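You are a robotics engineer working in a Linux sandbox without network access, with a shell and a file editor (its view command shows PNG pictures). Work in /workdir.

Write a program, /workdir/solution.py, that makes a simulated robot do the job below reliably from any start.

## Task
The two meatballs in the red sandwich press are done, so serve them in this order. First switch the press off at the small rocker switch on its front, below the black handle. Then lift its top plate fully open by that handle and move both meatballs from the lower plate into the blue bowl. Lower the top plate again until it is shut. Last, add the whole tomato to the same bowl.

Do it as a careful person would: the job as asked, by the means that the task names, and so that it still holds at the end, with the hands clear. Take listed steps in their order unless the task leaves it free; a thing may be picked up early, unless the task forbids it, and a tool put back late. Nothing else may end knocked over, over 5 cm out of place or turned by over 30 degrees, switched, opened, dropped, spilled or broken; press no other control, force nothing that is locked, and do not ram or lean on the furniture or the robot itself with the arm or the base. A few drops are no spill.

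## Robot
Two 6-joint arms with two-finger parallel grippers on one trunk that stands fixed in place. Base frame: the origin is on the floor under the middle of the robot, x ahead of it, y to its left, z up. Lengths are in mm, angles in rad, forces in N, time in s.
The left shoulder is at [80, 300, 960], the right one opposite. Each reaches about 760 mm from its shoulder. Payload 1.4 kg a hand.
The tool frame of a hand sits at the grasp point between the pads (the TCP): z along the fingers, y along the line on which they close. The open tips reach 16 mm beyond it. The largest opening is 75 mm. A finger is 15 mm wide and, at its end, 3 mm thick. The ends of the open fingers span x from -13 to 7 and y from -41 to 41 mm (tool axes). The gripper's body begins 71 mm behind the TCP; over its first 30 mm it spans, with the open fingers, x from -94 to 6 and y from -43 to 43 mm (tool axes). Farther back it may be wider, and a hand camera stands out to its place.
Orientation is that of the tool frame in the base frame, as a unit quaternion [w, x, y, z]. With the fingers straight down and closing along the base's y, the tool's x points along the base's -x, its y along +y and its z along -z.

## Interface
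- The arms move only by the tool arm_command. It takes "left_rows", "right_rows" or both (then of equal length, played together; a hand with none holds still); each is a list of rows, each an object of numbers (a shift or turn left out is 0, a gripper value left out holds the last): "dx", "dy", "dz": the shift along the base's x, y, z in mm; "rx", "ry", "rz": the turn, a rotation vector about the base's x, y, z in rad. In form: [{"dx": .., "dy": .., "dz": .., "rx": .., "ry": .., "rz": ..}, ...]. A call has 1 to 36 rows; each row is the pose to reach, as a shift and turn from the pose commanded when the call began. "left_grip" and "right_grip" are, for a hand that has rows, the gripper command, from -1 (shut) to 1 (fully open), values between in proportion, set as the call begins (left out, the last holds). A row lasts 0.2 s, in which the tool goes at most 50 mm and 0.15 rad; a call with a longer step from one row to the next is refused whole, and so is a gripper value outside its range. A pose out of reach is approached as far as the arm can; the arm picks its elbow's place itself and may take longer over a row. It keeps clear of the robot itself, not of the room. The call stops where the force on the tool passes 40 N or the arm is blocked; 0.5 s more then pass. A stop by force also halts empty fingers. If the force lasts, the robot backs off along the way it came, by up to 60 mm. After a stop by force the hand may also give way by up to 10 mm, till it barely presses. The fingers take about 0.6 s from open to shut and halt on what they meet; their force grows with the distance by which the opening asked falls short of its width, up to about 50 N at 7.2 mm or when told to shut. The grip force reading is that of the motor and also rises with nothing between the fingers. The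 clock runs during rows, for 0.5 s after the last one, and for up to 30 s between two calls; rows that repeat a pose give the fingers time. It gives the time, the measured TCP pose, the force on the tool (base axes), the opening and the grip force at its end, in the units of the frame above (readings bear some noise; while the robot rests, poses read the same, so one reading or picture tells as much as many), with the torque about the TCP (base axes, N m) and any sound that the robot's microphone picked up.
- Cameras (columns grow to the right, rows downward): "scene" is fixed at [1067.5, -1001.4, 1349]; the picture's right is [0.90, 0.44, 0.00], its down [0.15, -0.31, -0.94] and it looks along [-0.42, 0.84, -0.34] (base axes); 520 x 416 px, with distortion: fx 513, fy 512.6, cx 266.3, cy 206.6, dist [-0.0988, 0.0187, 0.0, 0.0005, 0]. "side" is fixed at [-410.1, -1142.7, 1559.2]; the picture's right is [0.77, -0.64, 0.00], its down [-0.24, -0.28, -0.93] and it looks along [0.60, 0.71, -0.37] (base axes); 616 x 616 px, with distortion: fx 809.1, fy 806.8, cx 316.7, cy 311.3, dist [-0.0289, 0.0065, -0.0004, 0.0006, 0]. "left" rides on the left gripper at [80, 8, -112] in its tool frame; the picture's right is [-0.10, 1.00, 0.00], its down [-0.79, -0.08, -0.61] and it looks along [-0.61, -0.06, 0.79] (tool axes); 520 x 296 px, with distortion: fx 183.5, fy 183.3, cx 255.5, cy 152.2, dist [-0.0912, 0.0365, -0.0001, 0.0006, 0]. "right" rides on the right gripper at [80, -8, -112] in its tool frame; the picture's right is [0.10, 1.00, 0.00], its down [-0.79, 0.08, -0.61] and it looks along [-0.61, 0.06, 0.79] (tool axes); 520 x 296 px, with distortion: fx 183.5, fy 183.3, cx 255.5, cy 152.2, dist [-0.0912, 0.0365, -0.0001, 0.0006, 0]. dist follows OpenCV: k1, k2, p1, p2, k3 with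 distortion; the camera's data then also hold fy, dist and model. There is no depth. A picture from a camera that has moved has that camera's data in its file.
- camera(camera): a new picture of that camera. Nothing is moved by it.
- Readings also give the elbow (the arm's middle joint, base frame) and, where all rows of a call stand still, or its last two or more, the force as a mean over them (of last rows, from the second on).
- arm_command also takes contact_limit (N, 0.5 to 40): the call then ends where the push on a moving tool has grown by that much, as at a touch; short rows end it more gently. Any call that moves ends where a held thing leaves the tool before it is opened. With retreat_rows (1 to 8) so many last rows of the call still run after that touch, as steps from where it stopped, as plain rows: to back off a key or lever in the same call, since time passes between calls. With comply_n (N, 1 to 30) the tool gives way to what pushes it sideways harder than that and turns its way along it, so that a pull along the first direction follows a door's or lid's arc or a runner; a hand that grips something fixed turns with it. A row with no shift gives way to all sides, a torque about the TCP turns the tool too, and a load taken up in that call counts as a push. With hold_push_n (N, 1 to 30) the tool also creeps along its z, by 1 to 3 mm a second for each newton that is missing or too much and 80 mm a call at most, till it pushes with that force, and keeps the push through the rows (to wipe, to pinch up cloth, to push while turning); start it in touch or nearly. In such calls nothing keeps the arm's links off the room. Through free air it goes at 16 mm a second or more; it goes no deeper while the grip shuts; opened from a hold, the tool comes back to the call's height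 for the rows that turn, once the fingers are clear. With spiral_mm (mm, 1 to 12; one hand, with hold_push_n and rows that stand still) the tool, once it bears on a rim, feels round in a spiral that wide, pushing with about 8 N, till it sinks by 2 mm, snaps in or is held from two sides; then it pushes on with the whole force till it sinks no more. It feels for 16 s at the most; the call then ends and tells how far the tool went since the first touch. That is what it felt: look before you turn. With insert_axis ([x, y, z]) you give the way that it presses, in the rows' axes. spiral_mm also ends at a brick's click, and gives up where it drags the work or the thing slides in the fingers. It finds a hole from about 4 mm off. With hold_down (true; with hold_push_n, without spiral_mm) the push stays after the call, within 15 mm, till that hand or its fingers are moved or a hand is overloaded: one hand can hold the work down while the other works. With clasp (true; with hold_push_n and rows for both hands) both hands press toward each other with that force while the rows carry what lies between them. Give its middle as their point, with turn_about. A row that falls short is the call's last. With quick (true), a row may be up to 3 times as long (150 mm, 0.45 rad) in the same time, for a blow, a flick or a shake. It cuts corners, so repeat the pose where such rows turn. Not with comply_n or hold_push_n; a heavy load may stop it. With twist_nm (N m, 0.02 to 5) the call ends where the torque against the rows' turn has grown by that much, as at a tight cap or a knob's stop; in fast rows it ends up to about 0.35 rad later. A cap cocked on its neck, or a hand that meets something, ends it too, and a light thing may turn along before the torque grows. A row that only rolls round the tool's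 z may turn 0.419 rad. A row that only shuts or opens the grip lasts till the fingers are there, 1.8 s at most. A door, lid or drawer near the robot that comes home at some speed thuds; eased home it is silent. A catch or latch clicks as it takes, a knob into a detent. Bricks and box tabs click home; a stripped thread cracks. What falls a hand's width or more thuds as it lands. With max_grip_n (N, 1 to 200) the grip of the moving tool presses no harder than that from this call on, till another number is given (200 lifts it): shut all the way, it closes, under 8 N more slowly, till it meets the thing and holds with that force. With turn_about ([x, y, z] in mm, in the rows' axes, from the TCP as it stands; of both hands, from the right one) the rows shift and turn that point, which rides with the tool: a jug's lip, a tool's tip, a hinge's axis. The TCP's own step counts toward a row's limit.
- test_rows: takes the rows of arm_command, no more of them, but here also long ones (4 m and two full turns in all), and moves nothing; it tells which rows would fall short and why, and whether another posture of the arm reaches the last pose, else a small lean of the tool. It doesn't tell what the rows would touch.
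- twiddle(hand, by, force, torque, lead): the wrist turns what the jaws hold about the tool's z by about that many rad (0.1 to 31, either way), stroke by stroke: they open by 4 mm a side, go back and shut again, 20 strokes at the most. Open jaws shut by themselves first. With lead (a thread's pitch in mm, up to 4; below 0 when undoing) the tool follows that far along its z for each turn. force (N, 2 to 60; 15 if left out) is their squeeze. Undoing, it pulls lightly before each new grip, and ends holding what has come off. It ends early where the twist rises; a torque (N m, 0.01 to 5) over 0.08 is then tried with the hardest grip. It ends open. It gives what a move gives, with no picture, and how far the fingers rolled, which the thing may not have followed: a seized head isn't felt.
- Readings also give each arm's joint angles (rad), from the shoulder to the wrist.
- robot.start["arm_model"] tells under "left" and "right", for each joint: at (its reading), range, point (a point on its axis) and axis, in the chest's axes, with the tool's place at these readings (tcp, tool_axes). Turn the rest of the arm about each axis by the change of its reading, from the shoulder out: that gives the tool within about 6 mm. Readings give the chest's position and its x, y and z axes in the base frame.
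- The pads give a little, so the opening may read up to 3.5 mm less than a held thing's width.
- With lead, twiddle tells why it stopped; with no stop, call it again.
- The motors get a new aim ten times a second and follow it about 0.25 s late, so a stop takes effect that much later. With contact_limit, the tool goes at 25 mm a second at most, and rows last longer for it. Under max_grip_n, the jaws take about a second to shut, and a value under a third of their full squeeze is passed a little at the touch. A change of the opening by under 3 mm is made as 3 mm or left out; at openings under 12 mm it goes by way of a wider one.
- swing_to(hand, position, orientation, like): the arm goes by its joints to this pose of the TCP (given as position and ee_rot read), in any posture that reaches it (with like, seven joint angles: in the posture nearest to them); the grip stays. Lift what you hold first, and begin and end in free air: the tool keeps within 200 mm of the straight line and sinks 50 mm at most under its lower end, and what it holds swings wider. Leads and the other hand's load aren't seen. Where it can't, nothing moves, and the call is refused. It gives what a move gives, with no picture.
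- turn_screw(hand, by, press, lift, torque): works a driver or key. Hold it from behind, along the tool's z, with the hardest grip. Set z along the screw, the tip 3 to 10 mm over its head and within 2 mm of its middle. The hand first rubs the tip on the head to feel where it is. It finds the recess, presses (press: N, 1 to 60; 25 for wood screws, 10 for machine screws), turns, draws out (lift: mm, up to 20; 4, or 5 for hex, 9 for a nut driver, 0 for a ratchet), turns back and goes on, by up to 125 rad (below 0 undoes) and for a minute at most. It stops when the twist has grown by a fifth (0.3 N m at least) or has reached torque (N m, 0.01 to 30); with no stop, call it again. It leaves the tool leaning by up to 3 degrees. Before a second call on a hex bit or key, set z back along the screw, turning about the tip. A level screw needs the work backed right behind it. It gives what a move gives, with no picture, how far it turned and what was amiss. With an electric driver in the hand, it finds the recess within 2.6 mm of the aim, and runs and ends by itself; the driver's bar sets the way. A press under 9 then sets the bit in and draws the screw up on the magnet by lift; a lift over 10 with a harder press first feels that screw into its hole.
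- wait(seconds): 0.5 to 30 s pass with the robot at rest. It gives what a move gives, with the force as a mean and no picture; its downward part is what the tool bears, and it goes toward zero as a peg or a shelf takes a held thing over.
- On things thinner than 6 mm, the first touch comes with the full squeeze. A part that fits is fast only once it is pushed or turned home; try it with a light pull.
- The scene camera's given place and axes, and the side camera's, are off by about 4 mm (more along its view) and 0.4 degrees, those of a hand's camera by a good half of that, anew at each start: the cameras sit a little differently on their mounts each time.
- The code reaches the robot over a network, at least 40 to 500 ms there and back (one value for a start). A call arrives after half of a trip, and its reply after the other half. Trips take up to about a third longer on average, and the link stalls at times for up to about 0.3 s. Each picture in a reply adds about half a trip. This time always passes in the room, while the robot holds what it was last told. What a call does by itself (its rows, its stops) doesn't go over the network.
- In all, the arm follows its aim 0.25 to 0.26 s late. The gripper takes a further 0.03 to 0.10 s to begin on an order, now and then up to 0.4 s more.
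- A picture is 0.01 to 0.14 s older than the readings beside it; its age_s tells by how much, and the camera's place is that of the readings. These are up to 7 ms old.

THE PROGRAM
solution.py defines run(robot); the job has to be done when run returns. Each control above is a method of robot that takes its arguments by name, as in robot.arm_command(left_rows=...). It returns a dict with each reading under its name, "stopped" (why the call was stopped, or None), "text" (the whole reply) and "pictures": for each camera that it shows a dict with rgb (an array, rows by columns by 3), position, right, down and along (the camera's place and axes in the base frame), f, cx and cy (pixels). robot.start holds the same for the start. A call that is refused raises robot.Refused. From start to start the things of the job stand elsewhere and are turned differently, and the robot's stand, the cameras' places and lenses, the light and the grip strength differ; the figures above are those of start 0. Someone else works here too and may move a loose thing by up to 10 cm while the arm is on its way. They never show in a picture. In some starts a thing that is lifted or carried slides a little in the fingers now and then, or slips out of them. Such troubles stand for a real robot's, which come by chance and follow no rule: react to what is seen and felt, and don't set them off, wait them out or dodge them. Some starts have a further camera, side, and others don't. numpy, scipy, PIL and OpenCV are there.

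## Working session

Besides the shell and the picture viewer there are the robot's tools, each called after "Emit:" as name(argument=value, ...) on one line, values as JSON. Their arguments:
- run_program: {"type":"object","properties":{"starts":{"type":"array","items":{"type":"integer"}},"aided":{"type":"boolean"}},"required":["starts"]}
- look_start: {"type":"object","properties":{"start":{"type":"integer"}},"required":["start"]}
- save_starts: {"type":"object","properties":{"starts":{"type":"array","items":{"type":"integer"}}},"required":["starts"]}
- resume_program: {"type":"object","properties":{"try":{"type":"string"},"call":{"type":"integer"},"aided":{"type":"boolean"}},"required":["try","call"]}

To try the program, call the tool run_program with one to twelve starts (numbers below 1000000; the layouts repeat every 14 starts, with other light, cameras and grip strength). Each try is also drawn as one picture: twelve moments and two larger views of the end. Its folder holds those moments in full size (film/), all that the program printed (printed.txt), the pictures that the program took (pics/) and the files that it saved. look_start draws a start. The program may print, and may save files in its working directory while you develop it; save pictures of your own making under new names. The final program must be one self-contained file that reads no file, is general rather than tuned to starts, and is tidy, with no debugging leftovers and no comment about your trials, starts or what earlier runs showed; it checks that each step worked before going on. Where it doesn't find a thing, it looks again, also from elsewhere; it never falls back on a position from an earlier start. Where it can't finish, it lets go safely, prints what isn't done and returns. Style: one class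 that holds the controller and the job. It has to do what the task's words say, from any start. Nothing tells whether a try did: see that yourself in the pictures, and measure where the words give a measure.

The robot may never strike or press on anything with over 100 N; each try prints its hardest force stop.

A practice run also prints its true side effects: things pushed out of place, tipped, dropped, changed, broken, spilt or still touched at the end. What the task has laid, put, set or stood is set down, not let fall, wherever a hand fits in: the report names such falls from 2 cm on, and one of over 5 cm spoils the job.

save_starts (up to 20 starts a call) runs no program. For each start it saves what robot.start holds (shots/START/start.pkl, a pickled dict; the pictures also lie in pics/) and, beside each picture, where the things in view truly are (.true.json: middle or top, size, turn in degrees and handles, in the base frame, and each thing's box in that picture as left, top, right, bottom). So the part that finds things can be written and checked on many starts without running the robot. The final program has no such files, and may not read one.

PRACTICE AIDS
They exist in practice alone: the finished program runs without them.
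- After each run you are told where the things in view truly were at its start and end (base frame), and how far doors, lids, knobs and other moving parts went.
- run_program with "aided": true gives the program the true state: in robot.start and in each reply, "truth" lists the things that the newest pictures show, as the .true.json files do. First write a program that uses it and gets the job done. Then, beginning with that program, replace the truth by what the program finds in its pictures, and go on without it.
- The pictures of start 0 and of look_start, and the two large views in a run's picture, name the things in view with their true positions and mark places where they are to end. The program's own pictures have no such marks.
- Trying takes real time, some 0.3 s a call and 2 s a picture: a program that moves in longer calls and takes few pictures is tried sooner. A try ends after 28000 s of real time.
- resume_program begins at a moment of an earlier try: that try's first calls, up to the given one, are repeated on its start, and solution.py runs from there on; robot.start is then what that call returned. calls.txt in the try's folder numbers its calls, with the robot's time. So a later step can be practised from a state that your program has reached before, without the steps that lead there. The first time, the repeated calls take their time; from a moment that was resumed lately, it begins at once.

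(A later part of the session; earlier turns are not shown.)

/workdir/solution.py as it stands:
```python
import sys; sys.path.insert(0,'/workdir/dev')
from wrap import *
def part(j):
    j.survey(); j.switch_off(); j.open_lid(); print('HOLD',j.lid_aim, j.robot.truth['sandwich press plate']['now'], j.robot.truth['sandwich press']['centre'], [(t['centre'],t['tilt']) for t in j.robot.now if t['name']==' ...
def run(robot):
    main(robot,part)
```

```bash
cd /workdir; ls; ls dev src; cp dev/stub.py solution.py; cat solution.py; wc -l src/*.py job.py; ls runs 2>/dev/null | tail -20
```

```text
__pycache__
build.sh
dev
job.py
pics
runs
shots
solution.py
src
src_v1
src_v2
start0
tools
v
dev:
__pycache__
aims.py
ball1.py
balls.py
bl.py
bowl.py
cal.pkl
cal.py
col.py
crop.py
cst.py
dbg.sh
err.py
fing.py
fp.py
geo.py
jj.py
kin.py
lag.py
lay.py
lidplan.py
near.py
off1.py
ov.py
ovb.py
plc.py
rel.py
rock.py
stiff.py
stiff2.py
stub.py
summ.py
t1.py
trk.py
vis.py
wrap.py

src:
a_geo.py
b_ctl.py
c_job.py
import sys; sys.path.insert(0,'/workdir/dev')
from wrap import *
def run(robot):
    main(robot)
   500 src/a_geo.py
   546 src/b_ctl.py
   403 src/c_job.py
  1449 job.py
  2898 total
009_start12
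009_start13
009_start14
009_start2
009_start3
009_start5
009_start6
009_start7
009_start9
010_start3
011_start3
012_start7
013_start3
014_start3
015_start1
015_start11
015_start2
015_start3
015_start5
015_start9
```

```bash
cd /workdir; cat src/a_geo.py
```

```text
"""Serves the meatballs from the sandwich press, and then the tomato, into the blue bowl.

The outline of the press is matched in every picture. A Kalman filter turns these matches into the
press's pose, its lid angle and the errors of the joint readings and cameras, so that the hands are
steered by where they truly are. Lengths are in mm, angles in rad unless said otherwise.
"""

import itertools

import cv2
import numpy as np
from scipy.ndimage import map_coordinates
from scipy.spatial.distance import cdist
from scipy.spatial.transform import Rotation

UP = np.array([0.0, 0.0, 1.0])

# The robot.
HANDS = ("left", "right")
JOINTS = [0, 1, 3, 4, 5, 6]
FRICTION = np.radians([0.17, 0.55, 0.45, 0.33, 0.3, 0.27])  # how far a joint rests behind its aim
SAG = np.radians([0.3, 0.7, 0.6, 1.2, 0.5, 0.5])  # the most that is made up for of a further lag
READING_ERROR = np.radians([1.2, 2.2, 2.2, 2.8, 2.2, 3.0])
WIDEST = 75.0
ARMS_APART = 25.0  # kept between the arms, on top of the usual distance from things
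# A finger's section along the tool's z: z, its far edge in x (the near one is at 7), thickness.
FINGER = np.array([(-62, -62, 25), (-50, -60, 23), (-25, -35, 10), (0, -19, 4.5), (16, -8, 3)], float)

# The press, in its own frame: x along the hinge, y from front to back, z up from the table.
HINGE = np.array([0.0, 118.0, 71.0])
BASE = ((-149.9, -130.0, 7.8), (149.9, 98.8, 45.2), 17.8)  # corner, corner, rounding
LID = ((-148.8, -129.2, 74.1), (148.8, 97.7, 117.9), 19.5)
PLATE_X, PLATE_FRONT, PLATE_BACK, PLATE_TOP = 138.4, -117.9, 85.0, 59.0
BASE_SEAM, LID_SEAM = 44.9, 75.6
BAR = np.array([0.0, -182.9, 85.0])
BAR_RADIUS, HANDLE_X, HANDLE_BEND = 10.3, 105.8, 27.6
ROCKER = np.array([110.3, -140.5, 35.0])  # the face of the rocker's upper half, which switches off
LAMP = np.array([85.4, -130.4, 25.6])
SHUT, AJAR, OPEN = 0.0, np.radians(8), np.radians(100.6)
USUAL_TABLE = 740.0

# The loose things: colour, and outline as (radius, height over the middle).
RED, DARK, BLUE, BROWN, PALE = range(5)
BALL = 15.5
SHAPES = {
    "bowl": (BLUE, np.array([(27, -28), (29, -24), (41, -14), (48, -1), (52, 14), (55.5, 27.5)])),
    "tomato": (RED, np.array([(15, -25.5), (23, -22), (28.5, -16), (31.8, -8), (32.7, 0), (31.8, 8),
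                              (28.5, 16), (23, 22), (15, 25.5)])),
    "meatball": (BROWN, BALL * np.sin(np.linspace(-1.5, 1.5, 13)[:, None] + [np.pi / 2, 0])),
}
MEATBALLS = ("meatball 1", "meatball 2")
ROUGHNESS = {"bowl": 0.8, "tomato": 0.9, "meatball": 1.4}  # how far the true outline may stray
SWELL = {"bowl": 0.7, "tomato": 0.9, "meatball": 3.0}  # how much larger or smaller the thing may look
# How each is taken: the fingers' opening, their force, and where in the tool its middle is to be.
GRASPS = {"meatball": (52.0, 3.0, np.array([-1.0, 0, 6.5])), "tomato": (WIDEST, 4.5, np.array([-4.0, 0, 2]))}

# The filter's state: press (x, y, z, turn), lid angle, joint or camera errors, hand cameras' shifts.
PRESS, LID_ANGLE, STATES = np.arange(4), 4, 35
ERROR = {name: 5 + 6 * k + np.arange(6) for k, name in enumerate(HANDS + ("scene", "side"))}
MOUNT = {hand: 29 + 3 * k + np.arange(3) for k, hand in enumerate(HANDS)}


# ---- Frames and cameras ----

def norm(v):
    return np.linalg.norm(v, axis=-1)


def unit(v):
    return np.asarray(v, float) / np.maximum(norm(v), 1e-9)[..., None]


def spin(axis, angle):
    """The rotation(s) by angle about a unit axis."""
    cross, angle = np.cross(np.eye(3), axis), np.asarray(angle, float)[..., None, None]
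    return np.eye(3) + np.sin(angle) * cross + (1 - np.cos(angle)) * (cross @ cross)


def turn(vector):
    return Rotation.from_rotvec(vector).as_matrix()


def turn_between(a, b):
    """The rotation vector that turns frame a into frame b."""
    return Rotation.from_matrix(b[..., :3, :3] @ np.swapaxes(a[..., :3, :3], -1, -2)).as_rotvec()


def frame(axes=np.eye(3), at=(0, 0, 0)):
    axes, at = np.asarray(axes, float), np.asarray(at, float)
    pose = np.zeros(np.broadcast_shapes(axes.shape[:-2], at.shape[:-1]) + (4, 4))
    pose[..., :3, :3], pose[..., :3, 3], pose[..., 3, 3] = axes, at, 1
    return pose


def frame_of_axes(axes, at):
    return frame(Rotation.from_matrix(np.array(axes, float).T).as_matrix(), at)


def apply(pose, points):
    points = np.asarray(points, float)
    if points.ndim == 1:
        return pose[..., :3, :3] @ points + pose[..., :3, 3]
    return points @ np.swapaxes(pose[..., :3, :3], -1, -2) + pose[..., None, :3, 3]


def within(pose, points):
    """The points in the coordinates of one frame."""
    return (points - pose[:3, 3]) @ pose[:3, :3]


def aim(yaw, pitch, roll):
    """Tool axes with the fingers heading along yaw, dipping by pitch and rolled about themselves."""
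    return spin(UP, yaw) @ spin((0, 1, 0), np.pi / 2 + pitch) @ spin(UP, roll)


def holding(axes, point, offset):
    """The tool pose(s) with these axes that have the point at this offset in the tool."""
    return frame(axes, point - (axes @ np.asarray(offset, float)[..., None])[..., 0])


def grid(*ranges):
    return np.stack(np.meshgrid(*ranges, indexing="ij"), -1).reshape(-1, len(ranges)).astype(float)


def circle(count):
    angles = np.arange(count) * 2 * np.pi / count
    return np.column_stack([np.cos(angles), np.sin(angles)])


def project(view, points):
    """Pixels of points that are given in the camera's frame."""
    depth = np.maximum(points[..., 2], 1e-3)
    x, y = np.clip(points[..., 0] / depth, -4, 4), np.clip(points[..., 1] / depth, -4, 4)
    k1, k2, p1, p2, k3 = view.get("dist", np.zeros(5))
    r = x * x + y * y
    gain = 1 + r * (k1 + r * (k2 + r * k3))
    x, y = x * gain + 2 * p1 * x * y + p2 * (r + 2 * x * x), y * gain + p1 * (r + 2 * y * y) + 2 * p2 * x * y
    return np.stack([view["f"] * x + view["cx"], view.get("fy", view["f"]) * y + view["cy"]], -1)


def pick_pixels(image, pixels, outside):
    """The image's values at the nearest pixels, or `outside` beyond its border."""
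    height, width = image.shape
    col, row = np.rint(pixels[..., 0]).astype(int), np.rint(pixels[..., 1]).astype(int)
    inside = (col > 0) & (col < width - 1) & (row > 0) & (row < height - 1)
    return np.where(inside, image[row.clip(0, height - 1), col.clip(0, width - 1)], outside)


# ---- Arms ----

def arm_of(start, hand):
    """The geometry of one arm in the base frame."""
    model, chest = start["arm_model"][hand], frame_of_axes(start["chest axes"], start["chest position"])
    arm = {key: np.array(model[key], float)[JOINTS] for key in ("at", "range", "point", "axis")}
    point = arm["point"] = apply(chest, arm["point"])
    axis = arm["axis"] = unit(arm["axis"] @ chest[:3, :3].T)
    tool = arm["tool"] = chest @ frame_of_axes(model["tool_axes"], model["tcp"])
    wrist = point[4] + axis[4] * (axis[4] @ (point[5] - point[4]))
    arm.update(wrist=within(tool, wrist), jut=norm((point[1] - point[0])[:2]), sign=np.ones(6), zero=np.zeros(6),
               lengths=norm(np.diff([point[1], point[2], point[3], wrist], axis=0)))
    plain = inverse(arm, tool)[0]
    arm["sign"] = np.sign(np.diag(inverse(arm, tool_pose(arm, arm["at"] + 0.05 * np.eye(6)))[0] - plain))
    arm["zero"] = arm["at"] - arm["sign"] * plain
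    outward = -axis[4] * np.sign(axis[4] @ tool[:3, 0])
    arm["bulk"] = [np.linspace(point[1], point[2], 7), np.linspace(point[2], point[3], 7),
                   np.array([(point[3] + wrist) / 2, wrist + 35 * outward, wrist + 68 * outward])]
    return arm


def link_moves(arm, joints):
    """For each link, the motion that takes it from the model's posture to these joint angles."""
    moves, change = [np.eye(4)], joints - arm["at"]
    for k, (point, axis) in enumerate(zip(arm["point"], arm["axis"])):
        axes = spin(axis, change[..., k])
        moves.append(moves[-1] @ frame(axes, point - axes @ point))
    return moves[1:]


def tool_pose(arm, joints):
    return link_moves(arm, joints)[-1] @ arm["tool"]


def inverse(arm, tool):
    """The elbow-up joint angles for tool pose(s), and the reach that is left over."""
    upper, fore, hand = arm["lengths"]
    x, y, z = np.moveaxis(apply(tool, arm["wrist"]) - [*arm["point"][0, :2], arm["point"][1, 2]], -1, 0)
    heading = np.arctan2(y, x)
    axes = spin(UP, -heading) @ tool[..., :3, :3]
    pitch, yaw = np.arctan2(-axes[..., 2, 2], axes[..., 0, 2]), np.arcsin(axes[..., 1, 2].clip(-1, 1))
    roll = np.arctan2(axes[..., 1, 0], axes[..., 1, 1])
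    out, up = np.hypot(x, y) - arm["jut"] - hand * np.cos(pitch), z + hand * np.sin(pitch)
    bend = np.arccos(np.clip((out ** 2 + up ** 2 - upper ** 2 - fore ** 2) / (2 * upper * fore), -1, 1))
    lift = np.arctan2(up, out) + np.arctan2(fore * np.sin(bend), upper + fore * np.cos(bend))
    plain = np.stack([heading, lift, bend, pitch + lift - bend, yaw, roll], -1)
    return arm["zero"] + arm["sign"] * plain, upper + fore - np.hypot(out, up)


def hand_spheres(width):
    """Spheres (x, y, z, radius) that fill the gripper and its camera, in the tool frame."""
    spheres = [(*centre, 11) for centre in grid(np.linspace(-84, -2, 6), np.linspace(-35, 35, 5), (-72, -91))]
    spheres += [(-44, 0, z, 32) for z in (-115, -140, -165)] + [(x, 0, -120, 11) for x in (0, 20, 40, 60)]
    spheres += [(80, 0, -114, 20)]
    for z in (14, 8, 2, -4, -11, -19, -28, -39, -52):
        far, radius = np.interp(z, (-62, 0, 16), (-94, -21, -8)), np.interp(z, FINGER[:, 0], FINGER[:, 2]) / 2
        for x in np.linspace(far + radius, 7.5 - radius, 3 if z > 5 else 5):
            spheres += [(x, side * (width / 2 + radius), z, radius) for side in (-1, 1)]
    return np.array(spheres, float)


def arm_spheres(arm, joints, spheres):
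    """Centres and radii of spheres that fill the arm and hand at these joint angles."""
    moves = link_moves(arm, joints)
    centres = [apply(move, points) for move, points in zip(moves[1:], arm["bulk"])]
    centres = np.concatenate(centres + [apply(moves[-1] @ arm["tool"], spheres[:, :3])], -2)
    return centres, np.r_[np.full(centres.shape[-2] - len(spheres), 42.0), spheres[:, 3]]


# ---- Shapes ----

def box(low, high, rounding, pose=np.eye(4)):
    """A rounded box: the frame of its middle, the half sizes of its core, and its rounding."""
    low, high = np.array(low, float), np.array(high, float)
    return pose @ frame(at=(low + high) / 2), np.maximum((high - low) / 2 - rounding, 0), rounding


def box_gap(part, points):
    pose, half, rounding = part
    beyond = np.abs(within(pose, points)) - half
    return norm(np.maximum(beyond, 0)) + np.minimum(beyond.max(-1), 0) - rounding


def ray_gap(part, eye, rays, near, far):
    """By how much each ray misses a rounded box between two distances."""
    pose, half, rounding = part
    eye, rays = within(pose, eye), rays @ pose[:3, :3]
    for _ in range(10):
        middle = np.broadcast_to((near + far) / 2, len(rays))
        point = eye + rays * middle[:, None]
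        miss = point - np.clip(point, -half, half)
        past = (miss * rays).sum(1) > 0
        near, far = np.where(past, near, middle), np.where(past, middle, far)
    return norm(miss) - rounding


def bowl_gap(points):
    """Distance from the bowl's wall, for points given from its middle."""
    wall = np.vstack([(0, -23), (22, -22), SHAPES["bowl"][1][2:] - (1.5, 0)])
    flat = np.stack([norm(points[..., :2]), points[..., 2]], -1)
    gaps = [norm(flat - a - np.clip((flat - a) @ step / (step @ step), 0, 1)[..., None] * step)
            for a, step in zip(wall, np.diff(wall, axis=0))]
    return np.min(gaps, 0) - 2


def lid_pose(angle):
    axes = spin((-1, 0, 0), angle)
    return frame(axes, HINGE - axes @ HINGE)


def press_pose(state):
    return frame(spin(UP, state[3]), state[:3])


def press_parts(angle):
    lid, cut = lid_pose(angle), 0.62 * HANDLE_BEND
    parts = {"base": box(*BASE), "lid": box(*LID, lid),
             "rocker": box(ROCKER + (-8, 0, -19), ROCKER + (8, 12, 3), 1),
             "plate": box((-PLATE_X, PLATE_FRONT, BASE_SEAM - 4), (PLATE_X, PLATE_BACK, PLATE_TOP), 1),
             "top plate": box((-PLATE_X, PLATE_FRONT, PLATE_TOP + 4), (PLATE_X, PLATE_BACK, LID_SEAM + 4), 1, lid),
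             "hinge": box((-85, 92, 38), (85, 131, 82), 4)}
    half = np.array([(HANDLE_X, 55, 0), (HANDLE_X, cut, 0), (HANDLE_X - cut, 0, 0)])
    corners = BAR + np.vstack([half, half[::-1] * (-1, 1, 1)])
    for k, (a, step) in enumerate(zip(corners, np.diff(corners, axis=0))):
        pose = lid @ frame(spin(UP, np.arctan2(step[1], step[0])), a + step / 2)
        parts[f"handle {k}"] = pose, np.array([norm(step) / 2, 0, 0]), BAR_RADIUS
    return parts


def kind_of(name):
    return name.split()[0]


def size_of(name):
    """A loose thing's radius and half height."""
    return SHAPES[kind_of(name)][1].max(0)


def round_surface(name):
    """Points all over a loose thing, from its middle."""
    return np.vstack([np.c_[radius * circle(48), np.full(48, height)] for radius, height in SHAPES[kind_of(name)][1]])


def tube_outline(centres, along, radius, eye):
    """Where lines of sight graze a tube with these centres and directions: points and normals."""
    sight = eye - centres
    across = sight - along * (sight * along).sum(-1, keepdims=True)
    length = np.maximum(norm(across), radius + 1e-3)[:, None]
    aside = np.sqrt(length ** 2 - radius ** 2) * np.cross(along, across)
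    normals = np.vstack([(radius * across + side * aside) / length ** 2 for side in (-1, 1)])
    return np.tile(centres, (2, 1)) + radius * normals, normals


def box_outline(part, eye, step):
    """The outline of a rounded box as seen from the eye: points and normals."""
    pose, half, rounding = part
    eye, points, normals = within(pose, eye), [], []
    for signs in grid(*[(-1, 1)] * 3):
        corner = half * signs
        sight, share = unit(eye - corner), min(rounding / norm(eye - corner), 1)
        across = unit(np.cross(sight, (0.1, 0.2, 1)))
        ring = share * sight + np.sqrt(1 - share ** 2) * circle(24) @ [across, np.cross(sight, across)]
        ring = ring[(ring * signs >= 0).all(1)]
        points.append(corner + rounding * ring)
        normals.append(ring)
        for k in np.flatnonzero((signs > 0) & (half > 2)):
            along = np.eye(3)[k]
            centres = corner - np.arange(0, 2 * half[k], step)[:, None] * along
            point, normal = tube_outline(centres, along, rounding, eye)
            outer = (normal * signs >= -1e-6).all(1)
            points.append(point[outer])
            normals.append(normal[outer])
    return apply(pose, np.vstack(points)), np.vstack(normals) @ pose[:3, :3].T


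def handle_outline(lid, eye, step):
    """The outline of the handle as seen from the eye: points and normals."""
    straight, bend = np.arange(step / 2, HANDLE_X - HANDLE_BEND, step), np.linspace(0, np.pi / 2, 7)
    leg = np.arange(HANDLE_BEND + step, 45, step)
    x = np.r_[straight, HANDLE_X - HANDLE_BEND * (1 - np.sin(bend)), np.full(len(leg), HANDLE_X)]
    y = np.r_[0 * straight, HANDLE_BEND * (1 - np.cos(bend)), leg]
    centres = apply(lid, BAR + np.column_stack([np.r_[-x[::-1], x], np.r_[y[::-1], y], np.zeros(2 * len(x))]))
    along = unit(np.gradient(centres, axis=0))
    sideways = np.abs((unit(eye - centres) * along).sum(1)) < 0.95
    return tube_outline(centres[sideways], along[sideways], BAR_RADIUS, eye)


def seam_lines(pose, height, facing, eye, step):
    """Where a red shell meets its black plate, on the sides that face the eye: points and normals."""
    corners = apply(pose, [(-PLATE_X, PLATE_BACK, height), (-PLATE_X, PLATE_FRONT, height),
                           (PLATE_X, PLATE_FRONT, height), (PLATE_X, PLATE_BACK, height)])
    points, normals, face = [], [], facing * pose[:3, 2]
    for corner, side in zip(corners, np.diff(corners, axis=0)):
        line = corner + np.arange(12, norm(side) - 10, step)[:, None] * unit(side)
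        sight, out = unit(eye - line), np.cross(unit(side), pose[:3, 2])
        normal = unit(np.cross(sight, side))
        shown = (sight @ out > 0.25) & (sight @ face > 0.08)
        points.append(line[shown])
        normals.append((normal * np.sign(normal @ (face - out))[:, None])[shown])
    return np.vstack(points), np.vstack(normals)


def press_edges(angle, eye, step=7):
    """The edges of the press that show from the eye: points, normals, colours, and which are on the lid."""
    parts, lid = press_parts(angle), lid_pose(angle)
    points, normals = box_outline(parts["lid"], eye, step)
    upward = normals @ lid[:3, 2]
    grazing = (upward > 0.965) & ((normals - upward[:, None] * lid[:3, 2]) @ (eye - parts["lid"][0][:3, 3]) < 0)
    edges = []
    for own, colour, on_lid, (points, normals) in (
            (("base",), RED, False, box_outline(parts["base"], eye, step)),
            (("lid",), RED, True, (points[~grazing], normals[~grazing])),
            (("handle",), DARK, True, handle_outline(lid, eye, step)),
            (("base", "plate"), RED, False, seam_lines(np.eye(4), BASE_SEAM, 1, eye, step)),
            (("lid", "top plate"), RED, True, seam_lines(lid, LID_SEAM, -1, eye, step))):
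        distance, shown = norm(points - eye), np.ones(len(points), bool)
        inner, outer = unit(points - 2 * normals - eye), unit(points + 0.006 * distance[:, None] * normals - eye)
        for name, part in parts.items():
            if not name.startswith(own):
                alike = len(own) == 1 and (colour == RED) == (name in ("base", "lid", "rocker"))
                shown &= ray_gap(part, eye, inner, 0, distance) > 1
                shown &= ray_gap(part, eye, outer, 0, distance + 500 * alike) > 1
        edges.append((points[shown], normals[shown], np.full(shown.sum(), colour), np.full(shown.sum(), on_lid)))
    return [np.concatenate(column) for column in zip(*edges)]


def round_edges(kind, centre, eye):
    """The outline of a loose thing as seen from the eye: points (from its middle) and normals."""
    surface, sight = round_surface(kind), unit(centre - eye)
    across = unit(np.cross(sight, UP + 1e-4))
    normals = circle(48) @ [across, np.cross(sight, across)]
    rays = surface + centre - eye
    points = surface[np.argmax((rays / (rays @ sight)[:, None]) @ normals.T, 0)]
    sharp = (points[:, 2] > 20) | (kind != "bowl")  # the bowl's wall mirrors the table, so only its rim counts
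    return points[sharp], normals[sharp]


def finger_edges(width):
    """The edges of the fingers that their own camera sees sharply, in the tool frame: points and normals."""
    lines = (((7, 1.3, 12), (7, 6.15, -14), (0, 1, 0)), ((7, 10.2, -24), (7, 18.6, -44), (0, 1, 0)),
             ((-19.1, 0, 0), (-35.2, 0, -25), (0, -1, 0)))
    points = np.vstack([np.linspace(a, b, 8) for a, b, _ in lines]) + (0, width / 2, 0)
    normals = np.repeat([normal for _, _, normal in lines], 8, axis=0)
    return np.vstack([points, points * (1, -1, 1)]), np.vstack([normals, normals * (1, -1, 1)])


# ---- Pictures ----

def colour_maps(rgb):
    """For each colour, a level that grows with it and the pixels that have it, after white balance."""
    image = rgb.astype(np.float32)
    palest = image.min(2)
    white = image[palest >= np.percentile(palest, 85)].mean(0)
    r, g, b = np.moveaxis(image * np.clip(white.mean() / white, 0.8, 1.25), -1, 0)
    bright = np.maximum(np.maximum(r, g), b)
    red, blue, warmth = r - g - 0.6 * np.abs(g - b), b - r, (r - g) / (bright + 25)
    return (np.stack([red, -bright, blue, 200 * warmth]),
            np.stack([red > 0.28 * bright + 6, (bright < 120) & (red < 0.2 * bright + 10),
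                      (blue > 0.15 * bright + 4) & (b >= g - 2), (warmth > 0.18) & (warmth < 0.5),
                      (palest > 75) & (palest > 0.65 * bright)]))


def hull_mask(view, points, grow):
    """The pixels covered by the convex hull of points in the camera's frame."""
    mask = np.zeros(view["rgb"].shape[:2], np.uint8)
    points = points[points[:, 2] > 0.1 * norm(points)]
    if len(points) > 2:
        hull = cv2.convexHull(np.rint(project(view, points)).astype(np.int32))
        cv2.fillConvexPoly(mask, hull, 1)
        cv2.polylines(mask, [hull], True, 1, 2 * grow + 1)
    return mask > 0


def edge_shifts(view, hidden, pixels, across, colours, reach):
    """For each expected edge: how far off the picture has it, whether it has it, whether it can be seen."""
    steps = np.arange(-reach - 3, reach + 3.01, 0.5)
    line = pixels[:, None] + across[:, None] * steps[:, None]
    where = [np.broadcast_to(colours[:, None], line.shape[:2]), line[..., 1], line[..., 0]]
    level, coloured = (map_coordinates(view[key], where, float, order=1, mode="nearest") for key in ("level", "has"))
    blind = pick_pixels(hidden, line, True)
    inner = (level[:, :-12] + level[:, 2:-10] + level[:, 3:-9]) / 3
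    outer = (level[:, 12:] + level[:, 10:-2] + level[:, 9:-3]) / 3
    slope, steps = level[:, 4:-8] - level[:, 8:-4], steps[6:-6]
    good = (inner - outer > 0.33 * np.abs(inner) + 7) & (slope > 6) & (coloured[:, :-12] + coloured[:, 2:-10] > 0.9)
    good &= ~(blind[:, :-12] | blind[:, 6:-6] | blind[:, 12:])
    good[:, 1:-1] &= (slope[:, 1:-1] >= slope[:, :-2]) & (slope[:, 1:-1] > slope[:, 2:])
    score = (good * np.sqrt(np.abs(slope)) * np.exp(-0.5 * (steps / reach) ** 2))[:, 1:-1]
    rows, best = np.arange(len(pixels)), score.argmax(1) + 1
    before, peak, after = slope[rows, best - 1], slope[rows, best], slope[rows, best + 1]
    shift = steps[best] + 0.25 * np.clip((before - after) / np.minimum(before - 2 * peak + after, -1e-6), -1, 1)
    middle = blind.shape[1] // 2
    return shift, score.max(1) > 0, ~blind[:, middle - 6:middle + 7].any(1)


def fit_edges(view, hidden, model, prior, cov, free, guess=None, noise=2.5, roughness=0.6):
    """A robust Kalman update that lays a model's edges on the picture's.

    model(state) gives the edges' colours and a function that places their points, moved out along
    their normals by a given length, in the camera's frame for any state near by. Returns the state,
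    its covariance, the number of points that match and their share of those that can be seen.
    """
    state, known, reach = (prior if guess is None else guess).copy(), np.linalg.inv(cov), None
    for _ in range(12):
        colours, place = model(state)
        points = place(state, 0)
        if len(points) < 8:
            return prior, cov, 0, 0.0
        pixels = project(view, points)
        across = unit(project(view, place(state, 0.3)) - pixels)
        slopes = np.zeros((len(points), len(state)))
        for k in free:
            nudged = state + 1e-5 * (np.arange(len(state)) == k)
            slopes[:, k] = ((project(view, place(nudged, 0)) - pixels) * across).sum(1) / 1e-5
        spread = np.sqrt(((slopes @ cov) * slopes).sum(1))[~pick_pixels(hidden, pixels, True)]
        if len(spread) < 8:
            return prior, cov, 0, 0.0
        blur = np.hypot(0.5, roughness * view["f"] / norm(points))
        settled = reach is not None and reach <= 4
        reach = np.clip(3 * np.percentile(spread, 75), 4, 30) if reach is None else max(0.65 * reach, 3.5)
        shift, found, seen = edge_shifts(view, hidden, pixels, across, colours, np.rint(max(reach, 2.5 * np.median(blur))))
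        change = np.zeros(len(state))
        for tolerance in (0.6, 0.36, 0.24, 0.15, 0.15):
            misfit = (shift - slopes @ change) / np.maximum(tolerance * reach, 1.5 * blur)
            weight = found / (1 + misfit ** 2) ** 2 / (noise * blur) ** 2
            information = known + slopes.T @ (slopes * weight[:, None])
            change = np.linalg.solve(information, slopes.T @ (weight * shift) + known @ (prior - state))
        state += change
        if settled:
            break
    matches = (found & seen & (np.abs(shift - slopes @ change) < 2.2 * blur)).sum()
    return state, np.linalg.inv(information), matches, matches / max(seen.sum(), 1)


def blob_scores(view, hidden, camera, kind, centres):
    """For each place: how much it looks like this kind of thing, with its colour within and not around it,
    how much of what lies around it is pale, and how much of it is in sight."""
    colour, (radius, height) = SHAPES[kind][0], size_of(kind)
    sight = unit(centres - camera[:3, 3])
    across = unit(np.cross(sight, UP + 1e-4))
    tall = np.hypot(radius * sight[:, 2], height * norm(sight[:, :2]))
    axes = np.stack([radius * across, tall[:, None] * np.cross(sight, across)], 1)
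    inner, outer = (project(view, within(camera, centres[:, None] + pattern @ axes))
                    for pattern in (np.vstack([0.3 * circle(5), 0.75 * circle(12)]), 1.45 * circle(16)))

    def share(pixels, has, least=0.6):
        seen = ~pick_pixels(hidden, pixels, True)
        return (pick_pixels(view["has"][has], pixels, False) & seen).mean(1) / np.maximum(seen.mean(1), least)

    in_sight = 1 - pick_pixels(hidden, inner, True).mean(1)
    return share(inner, colour) - share(outer, colour), share(outer, PALE, 1), in_sight
```

```bash
cd /workdir; sed -n 1,290p src/b_ctl.py
```

```text
class Server:
    """The controller and the job. The left hand works the lid, the right hand does the rest."""

    def __init__(self, robot):
        self.robot, self.reading = robot, robot.start
        self.arms = {hand: arm_of(robot.start, hand) for hand in HANDS}
        self.angles = {hand: arm["at"] for hand, arm in self.arms.items()}  # as read
        self.aims = dict(self.angles)  # as commanded
        self.mounts = {hand: np.linalg.inv(arm["tool"]) @ self.given_pose(robot.start["pictures"][hand])
                       for hand, arm in self.arms.items()}
        self.fixed_cameras = [name for name in ("scene", "side") if name in robot.start["pictures"]]
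        self.state = np.zeros(STATES)
        self.state[2], self.state[LID_ANGLE] = USUAL_TABLE, AJAR
        self.cov = np.diag(np.r_[1, 1, 1, 1, 0.03, READING_ERROR, READING_ERROR,
                                 np.tile([0.007, 0.007, 0.007, 4, 4, 4], 2), np.full(6, 2.2)] ** 2)
        self.press_found = False
        self.things = {}  # the middle of each loose thing, where it was last seen
        self.spreads = {}  # the covariances of those places
        self.mistakes = []  # places where the thing that is being sought turned out not to be
        self.hand = "right"  # the hand at work; the other one is parked or steadies the lid
        self.held, self.hold = None, None  # what it holds, and where in the tool that is
        self.taken_from = None
        self.lid_aim = None  # the lid angle that the left hand is aimed at, while it holds the bar
        self.random = np.random.default_rng(0)

    # ---- What is known ----

    @staticmethod
    def given_pose(picture):
        return frame_of_axes([picture[key] for key in ("right", "down", "along")], picture["position"])

    def joints(self, hand):
        return self.angles[hand] + self.state[ERROR[hand]]

    def tool(self, hand):
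        return tool_pose(self.arms[hand], self.joints(hand))

    def width(self, hand):
        return self.reading[f"{hand}_grip_width"]

    def on_handle(self, hand):
        return hand == "left" and self.lid_aim is not None

    def press(self):
        return press_pose(self.state)

    def mount(self, hand, state):
        return frame(at=state[MOUNT[hand]]) @ self.mounts[hand]

    def camera_pose(self, view, state):
        name, error = view["name"], state[ERROR[view["name"]]]
        if name in HANDS:
            return tool_pose(self.arms[name], view["joints"] + error) @ self.mount(name, state)
        return frame(turn(error[:3]) @ view["given"][:3, :3], view["given"][:3, 3] + error[3:])

    def doubt(self, index, spread):
        """Makes some of the filter's states less certain."""
        self.cov[index, index] += np.square(spread)

    # ---- Seeing ----

    def view_of(self, camera, picture):
        """A picture with its colour maps and the pixels that the robot covers."""
        view = dict(picture, name=camera, given=self.given_pose(picture), aligned=False)
        view["level"], view["has"] = colour_maps(view["rgb"])
        covered = np.zeros(view["rgb"].shape[:2], np.uint8)
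        if camera in HANDS:
            read = view["given"] @ np.linalg.inv(self.mounts[camera])
            view["joints"] = self.angles[camera] = inverse(self.arms[camera], read)[0]
            covered |= self.gripper_mask(view, camera, self.width(camera))
        pose = self.camera_pose(view, self.state)
        for hand in set(HANDS) - {camera}:
            centres, radii = arm_spheres(self.arms[hand], self.joints(hand), hand_spheres(self.width(hand)))
            for centre, radius in zip(within(pose, centres), radii):
                if centre[2] > 0.4 * norm(centre):
                    pixel = np.rint(project(view, centre)).astype(int).tolist()
                    cv2.circle(covered, pixel, int(view["f"] * (radius + 8) / centre[2]), 1, -1)
        view["robot"] = covered > 0
        return view

    def gripper_mask(self, view, hand, width):
        """The pixels that a hand covers in its own camera."""
        mount = self.mount(hand, self.state)
        mask = hull_mask(view, within(mount, grid((8, -94), (-45, 45), (-62, -101))), 4)
        for side, pair in itertools.product((-1, 1), zip(FINGER, FINGER[1:])):
            corners = [(x, side * (width / 2 + y), z) for z, far, thick in pair for x in (7.5, far) for y in (0, thick)]
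            mask |= hull_mask(view, within(mount, np.array(corners)), 3)
        return mask

    def things_mask(self, view, names):
        """The pixels that these loose things cover."""
        pose, mask = self.camera_pose(view, self.state), np.zeros_like(view["robot"])
        for name in names:
            centre = apply(self.tool(self.hand), self.hold) if name == self.held else self.things[name]
            mask |= hull_mask(view, within(pose, centre + round_surface(name)), 3)
        return mask

    def fit_press(self, view, prior, cov, guess=None):
        def model(state):
            eye = within(press_pose(state), self.camera_pose(view, state)[:3, 3])
            points, normals, colours, on_lid = press_edges(state[LID_ANGLE], eye)

            def place(other, out):
                moved = points + out * normals
                moved[on_lid] = apply(lid_pose(other[LID_ANGLE] - state[LID_ANGLE]), moved[on_lid])
                return within(self.camera_pose(view, other), apply(press_pose(other), moved))
            return colours, place

        hidden = view["robot"] | self.things_mask(view, self.things)
        free = np.r_[PRESS, LID_ANGLE, ERROR[view["name"]], MOUNT.get(view["name"], PRESS[:0])]
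        return fit_edges(view, hidden, model, prior, cov, free, guess)

    def align(self, view):
        """Corrects the filter by the press's edges in a picture, from several guesses if need be."""
        fits = [self.fit_press(view, self.state, self.cov)]
        while len(fits) < 6 and max(fit[3] for fit in fits) < 0.5 and (fits[0][2] or len(fits) < 3):
            guess = self.random.multivariate_normal(self.state, self.cov)
            fits.append(self.fit_press(view, self.state, self.cov, guess))
        state, cov, matches, share = max(fits, key=lambda fit: fit[2] * fit[3])
        view["aligned"] = matches >= 25 and share >= 0.4
        if view["aligned"]:
            self.state, self.cov = state, cov

    def align_fingers(self, view):
        """Corrects a hand camera's place on the hand by where it sees the open fingers."""
        hand = view["name"]
        points, normals = finger_edges(self.width(hand))

        def model(_):
            return np.full(len(points), DARK), lambda state, out: within(self.mount(hand, state), points + out * normals)

        state, cov, matches, _ = fit_edges(view, np.zeros_like(view["robot"]), model, self.state, self.cov,
                                           MOUNT[hand], noise=4)
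        if matches >= 30:
            self.state, self.cov = state, cov

    def look(self, camera):
        view = self.view_of(camera, self.robot.camera(camera=camera)["pictures"][camera])
        if camera in HANDS and self.width(camera) > WIDEST - 1 and not self.held:
            self.align_fingers(view)
        if self.press_found:
            self.align(view)
        return view

    def search_press(self, view):
        """Looks for the press at every large red patch of a picture, turned every way."""
        camera, guesses = self.camera_pose(view, self.state), []
        eye, red = camera[:3, 3], view["has"][RED] & ~view["robot"]
        places = grid(np.arange(200, 1000, 25), np.arange(-600, 601, 25), [USUAL_TABLE + 80])
        pixels = project(view, within(camera, places[:, None] + grid(*[(-70, -25, 25, 70)] * 2, (-40, 30))))
        redness = pick_pixels(red, pixels, False).mean(1) * (norm(places - eye) > 150)
        for _ in range(2):
            middle = places[redness.argmax()]
            if redness.max() < 0.15:
                break
            redness[norm(places - middle) < 250] = 0
            along_sight = (middle - eye) / min(middle[2] - eye[2], -150) * np.array([-60, -30, 0, 30, 60])[:, None]
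            origins = (middle - 80 * UP + along_sight[:, None] + grid(*[np.arange(-105, 106, 15)] * 2, [0])).reshape(-1, 3)
            for yaw in np.radians(np.arange(0, 360, 10)):
                pose = frame(spin(UP, yaw), middle - 80 * UP)
                points, normals, colours, _ = press_edges(self.state[LID_ANGLE], within(pose, eye), 22)
                hits = []
                for out in (-9, 9):
                    pixels = project(view, within(camera, origins[:, None] + (points + out * normals) @ pose[:3, :3].T))
                    hit = np.where(colours == RED, *(pick_pixels(view["has"][k], pixels, False) for k in (RED, DARK)))
                    hits.append(np.where(pick_pixels(view["robot"], pixels, True), 0.3, hit))
                score = (hits[0] * (1 - hits[1])).mean(1)
                guesses.append((score.max(), *origins[score.argmax()], yaw))
        cov, fits = self.cov.copy(), []
        cov[PRESS], cov[:, PRESS] = 0, 0
        cov[PRESS, PRESS] = np.square([20, 20, 20, 0.1])
        for guess in sorted(guesses, reverse=True)[:6]:
            fits.append(self.fit_press(view, np.r_[guess[1:], self.state[len(PRESS):]], cov))
        state, cov, matches, share = max(fits, key=lambda fit: fit[2] * fit[3], default=(None, None, 0, 0))
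        if matches >= 90 and share >= 0.55:
            self.state, self.cov, self.press_found = state, cov, True
        return self.press_found

    def cover(self, view, name):
        """The pixels where something else may hide a thing, or be taken for it."""
        camera = self.camera_pose(view, self.state)
        others = self.things_mask(view, set(self.things) - {name, "bowl"})
        hidden = view["robot"] | others & ~(view["has"][BLUE] & (name == "bowl"))
        if name != "bowl" and "bowl" in self.things:
            wall = within(camera, self.things["bowl"] + round_surface("bowl"))
            hidden |= hull_mask(view, wall, 0) & ~hull_mask(view, wall[-48:], 0)
        for part in (press_parts(self.state[LID_ANGLE])[key] for key in ("base", "lid") if name == "tomato"):
            corners = apply(self.press() @ part[0], grid(*[(-1, 1)] * 3) * (part[1] + 0.8 * part[2]))
            hidden |= hull_mask(view, within(camera, np.linspace(corners[:, None], corners, 8).reshape(-1, 3)), 2)
        return hidden

    def measure(self, view, name, place, spread):
        """Notes a thing's place if the picture has its outline and colour near a place with this covariance."""
        kind, camera, hidden = kind_of(name), self.camera_pose(view, self.state), self.cover(view, name)

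        def model(state):
            points, normals = round_edges(kind, state[:3], camera[:3, 3])
            return (np.full(len(points), SHAPES[kind][0]),
                    lambda other, out: within(camera, other[:3] + points + (other[3] + out) * normals))

        on_plate = kind == "meatball" and not self.in_bowl(place)
        cov = np.diag([0, 0, 1.5 if on_plate else 3.5, SWELL[kind]]) ** 2
        cov[:2, :2] = spread
        state, cov, matches, share = fit_edges(view, hidden, model, np.append(place, 0), cov, range(4),
                                               roughness=ROUGHNESS[kind])
        place = state[:3]
        self.dbg = state[3], matches, share
        if matches < 12 or share < 0.45 or state[3] < -3 or blob_scores(view, hidden, camera, kind, place[None])[0] < 0.35:
            return False
        for content in self.served() if name == "bowl" else ():
            self.things[content] = self.things[content] + place - self.things[name]
        self.things[name] = place
        self.spreads[name] = cov[:2, :2] + np.eye(2) * (1 + 0.008 * norm(place - camera[:3, 3])) ** 2
        return True

    def spot(self, view, name, places):
        """Notes a thing's place if the picture shows it at one of these."""
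        camera = self.camera_pose(view, self.state)
        scores, pale, _ = blob_scores(view, self.cover(view, name), camera, kind_of(name), places)
        scores[unit(camera[:3, 3] - places)[:, 2] < 0.17] = 0  # too flat a view to tell how far it is
        scores[(places[:, 2] < self.state[2] + BALL + 1) & (pale < 0.65)] = 0  # not on the table top
        scores -= 0.3 * sum(norm(places - mistake) < 30 for mistake in self.mistakes)
        places, scores = places[scores > 0.55], scores[scores > 0.55]
        scores *= self.past_press(camera[:3, 3], places)
        if not scores.any():
            return False
        best = places[(scores > scores.max() - 0.07) & (norm(places - places[scores.argmax()]) < size_of(name)[0])]
        return self.measure(view, name, best.mean(0), 64 * np.eye(2))

    def past_press(self, eye, places):
        """Which places are not behind the press, as seen from the eye."""
        eye, places, parts = within(self.press(), eye), within(self.press(), places), press_parts(self.state[LID_ANGLE])
        return np.min([ray_gap(parts[name], eye, unit(places - eye), 0, norm(places - eye))
                       for name in ("base", "lid")], 0) > 0

    def resting_height(self, name, places, beneath=()):
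        """How high the middle of a thing lies at these places: on the table, the plate, the bowl or things in it."""
        radius, height = size_of(name)
        heights = np.full(len(places), self.state[2] + height)
        if name == "bowl":
            return heights
        x, y, _ = within(self.press(), places).T
        heights[(np.abs(x) < PLATE_X) & (y > PLATE_FRONT) & (y < PLATE_BACK)] += PLATE_TOP
        if "bowl" in self.things:
            out, steps = norm((places - self.things["bowl"])[:, :2]), np.arange(0, 50, 2)
            gaps = bowl_gap(grid(steps, [0], np.arange(60, -24, -1) + radius - height)).reshape(len(steps), -1)
            heights[out < 48] = self.things["bowl"][2] + np.interp(out[out < 48], steps, 60 - (gaps < radius).argmax(1))
        for other in beneath:
            apart = norm((places - self.things[other])[:, :2]) / (radius + BALL)
            over = self.things[other][2] + (height + BALL) * np.sqrt(np.maximum(1 - apart ** 2, 0))
            heights = np.where(apart < 0.9, np.maximum(heights, over), heights)
        return heights

    def resting_places(self, name, around, reach):
        """The places near a point where a thing could lie."""
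        radius = size_of(name)[0]
        steps = np.arange(-reach, reach + 1, radius / (6 if reach < 200 else 3.5))
        places = grid(steps + around[0], steps + around[1], [0])
        beyond = (np.abs(within(self.press(), places)[:, :2] - (0, -15)) - (150, 115)).max(1)
        places = places[(beyond > 0.5 * radius) | (beyond < -12) & (name in MEATBALLS)]
        places[:, 2] = self.resting_height(name, places, set(self.served()) - {name} if name == "tomato" else ())
        return places

    def in_bowl(self, point):
        return "bowl" in self.things and norm((point - self.things["bowl"])[:2]) < 45

    def served(self):
        """The things that were last seen in the bowl."""
        return [name for name, at in self.things.items() if name not in ("bowl", self.held) and self.in_bowl(at)]

    def confirm(self, view, name):
        """Whether the picture shows a thing at its last place."""
        place = self.things[name].copy()
        if name not in self.served():
            place[2] = self.resting_height(name, place[None])[0]
        return self.measure(view, name, place, self.spreads[name])

    def spot_near(self, view, name):
        return self.spot(view, name, self.resting_places(name, self.things[name], 130))

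    def spot_anywhere(self, view, name):
        return self.spot(view, name, self.resting_places(name, (620, 0), 480))

    def gone(self, view, name):
        """Whether the picture plainly shows that a thing is no longer at its last place."""
        camera, steps = self.camera_pose(view, self.state), np.linspace(-0.5, 0.5, 3) * size_of(name)[0]
        places = self.things[name] + grid(steps, steps, steps)
        scores, _, in_sight = blob_scores(view, self.cover(view, name), camera, kind_of(name), places)
        return in_sight.min() > 0.6 and scores.max() < 0.25 and self.past_press(camera[:3, 3], places).all()
```

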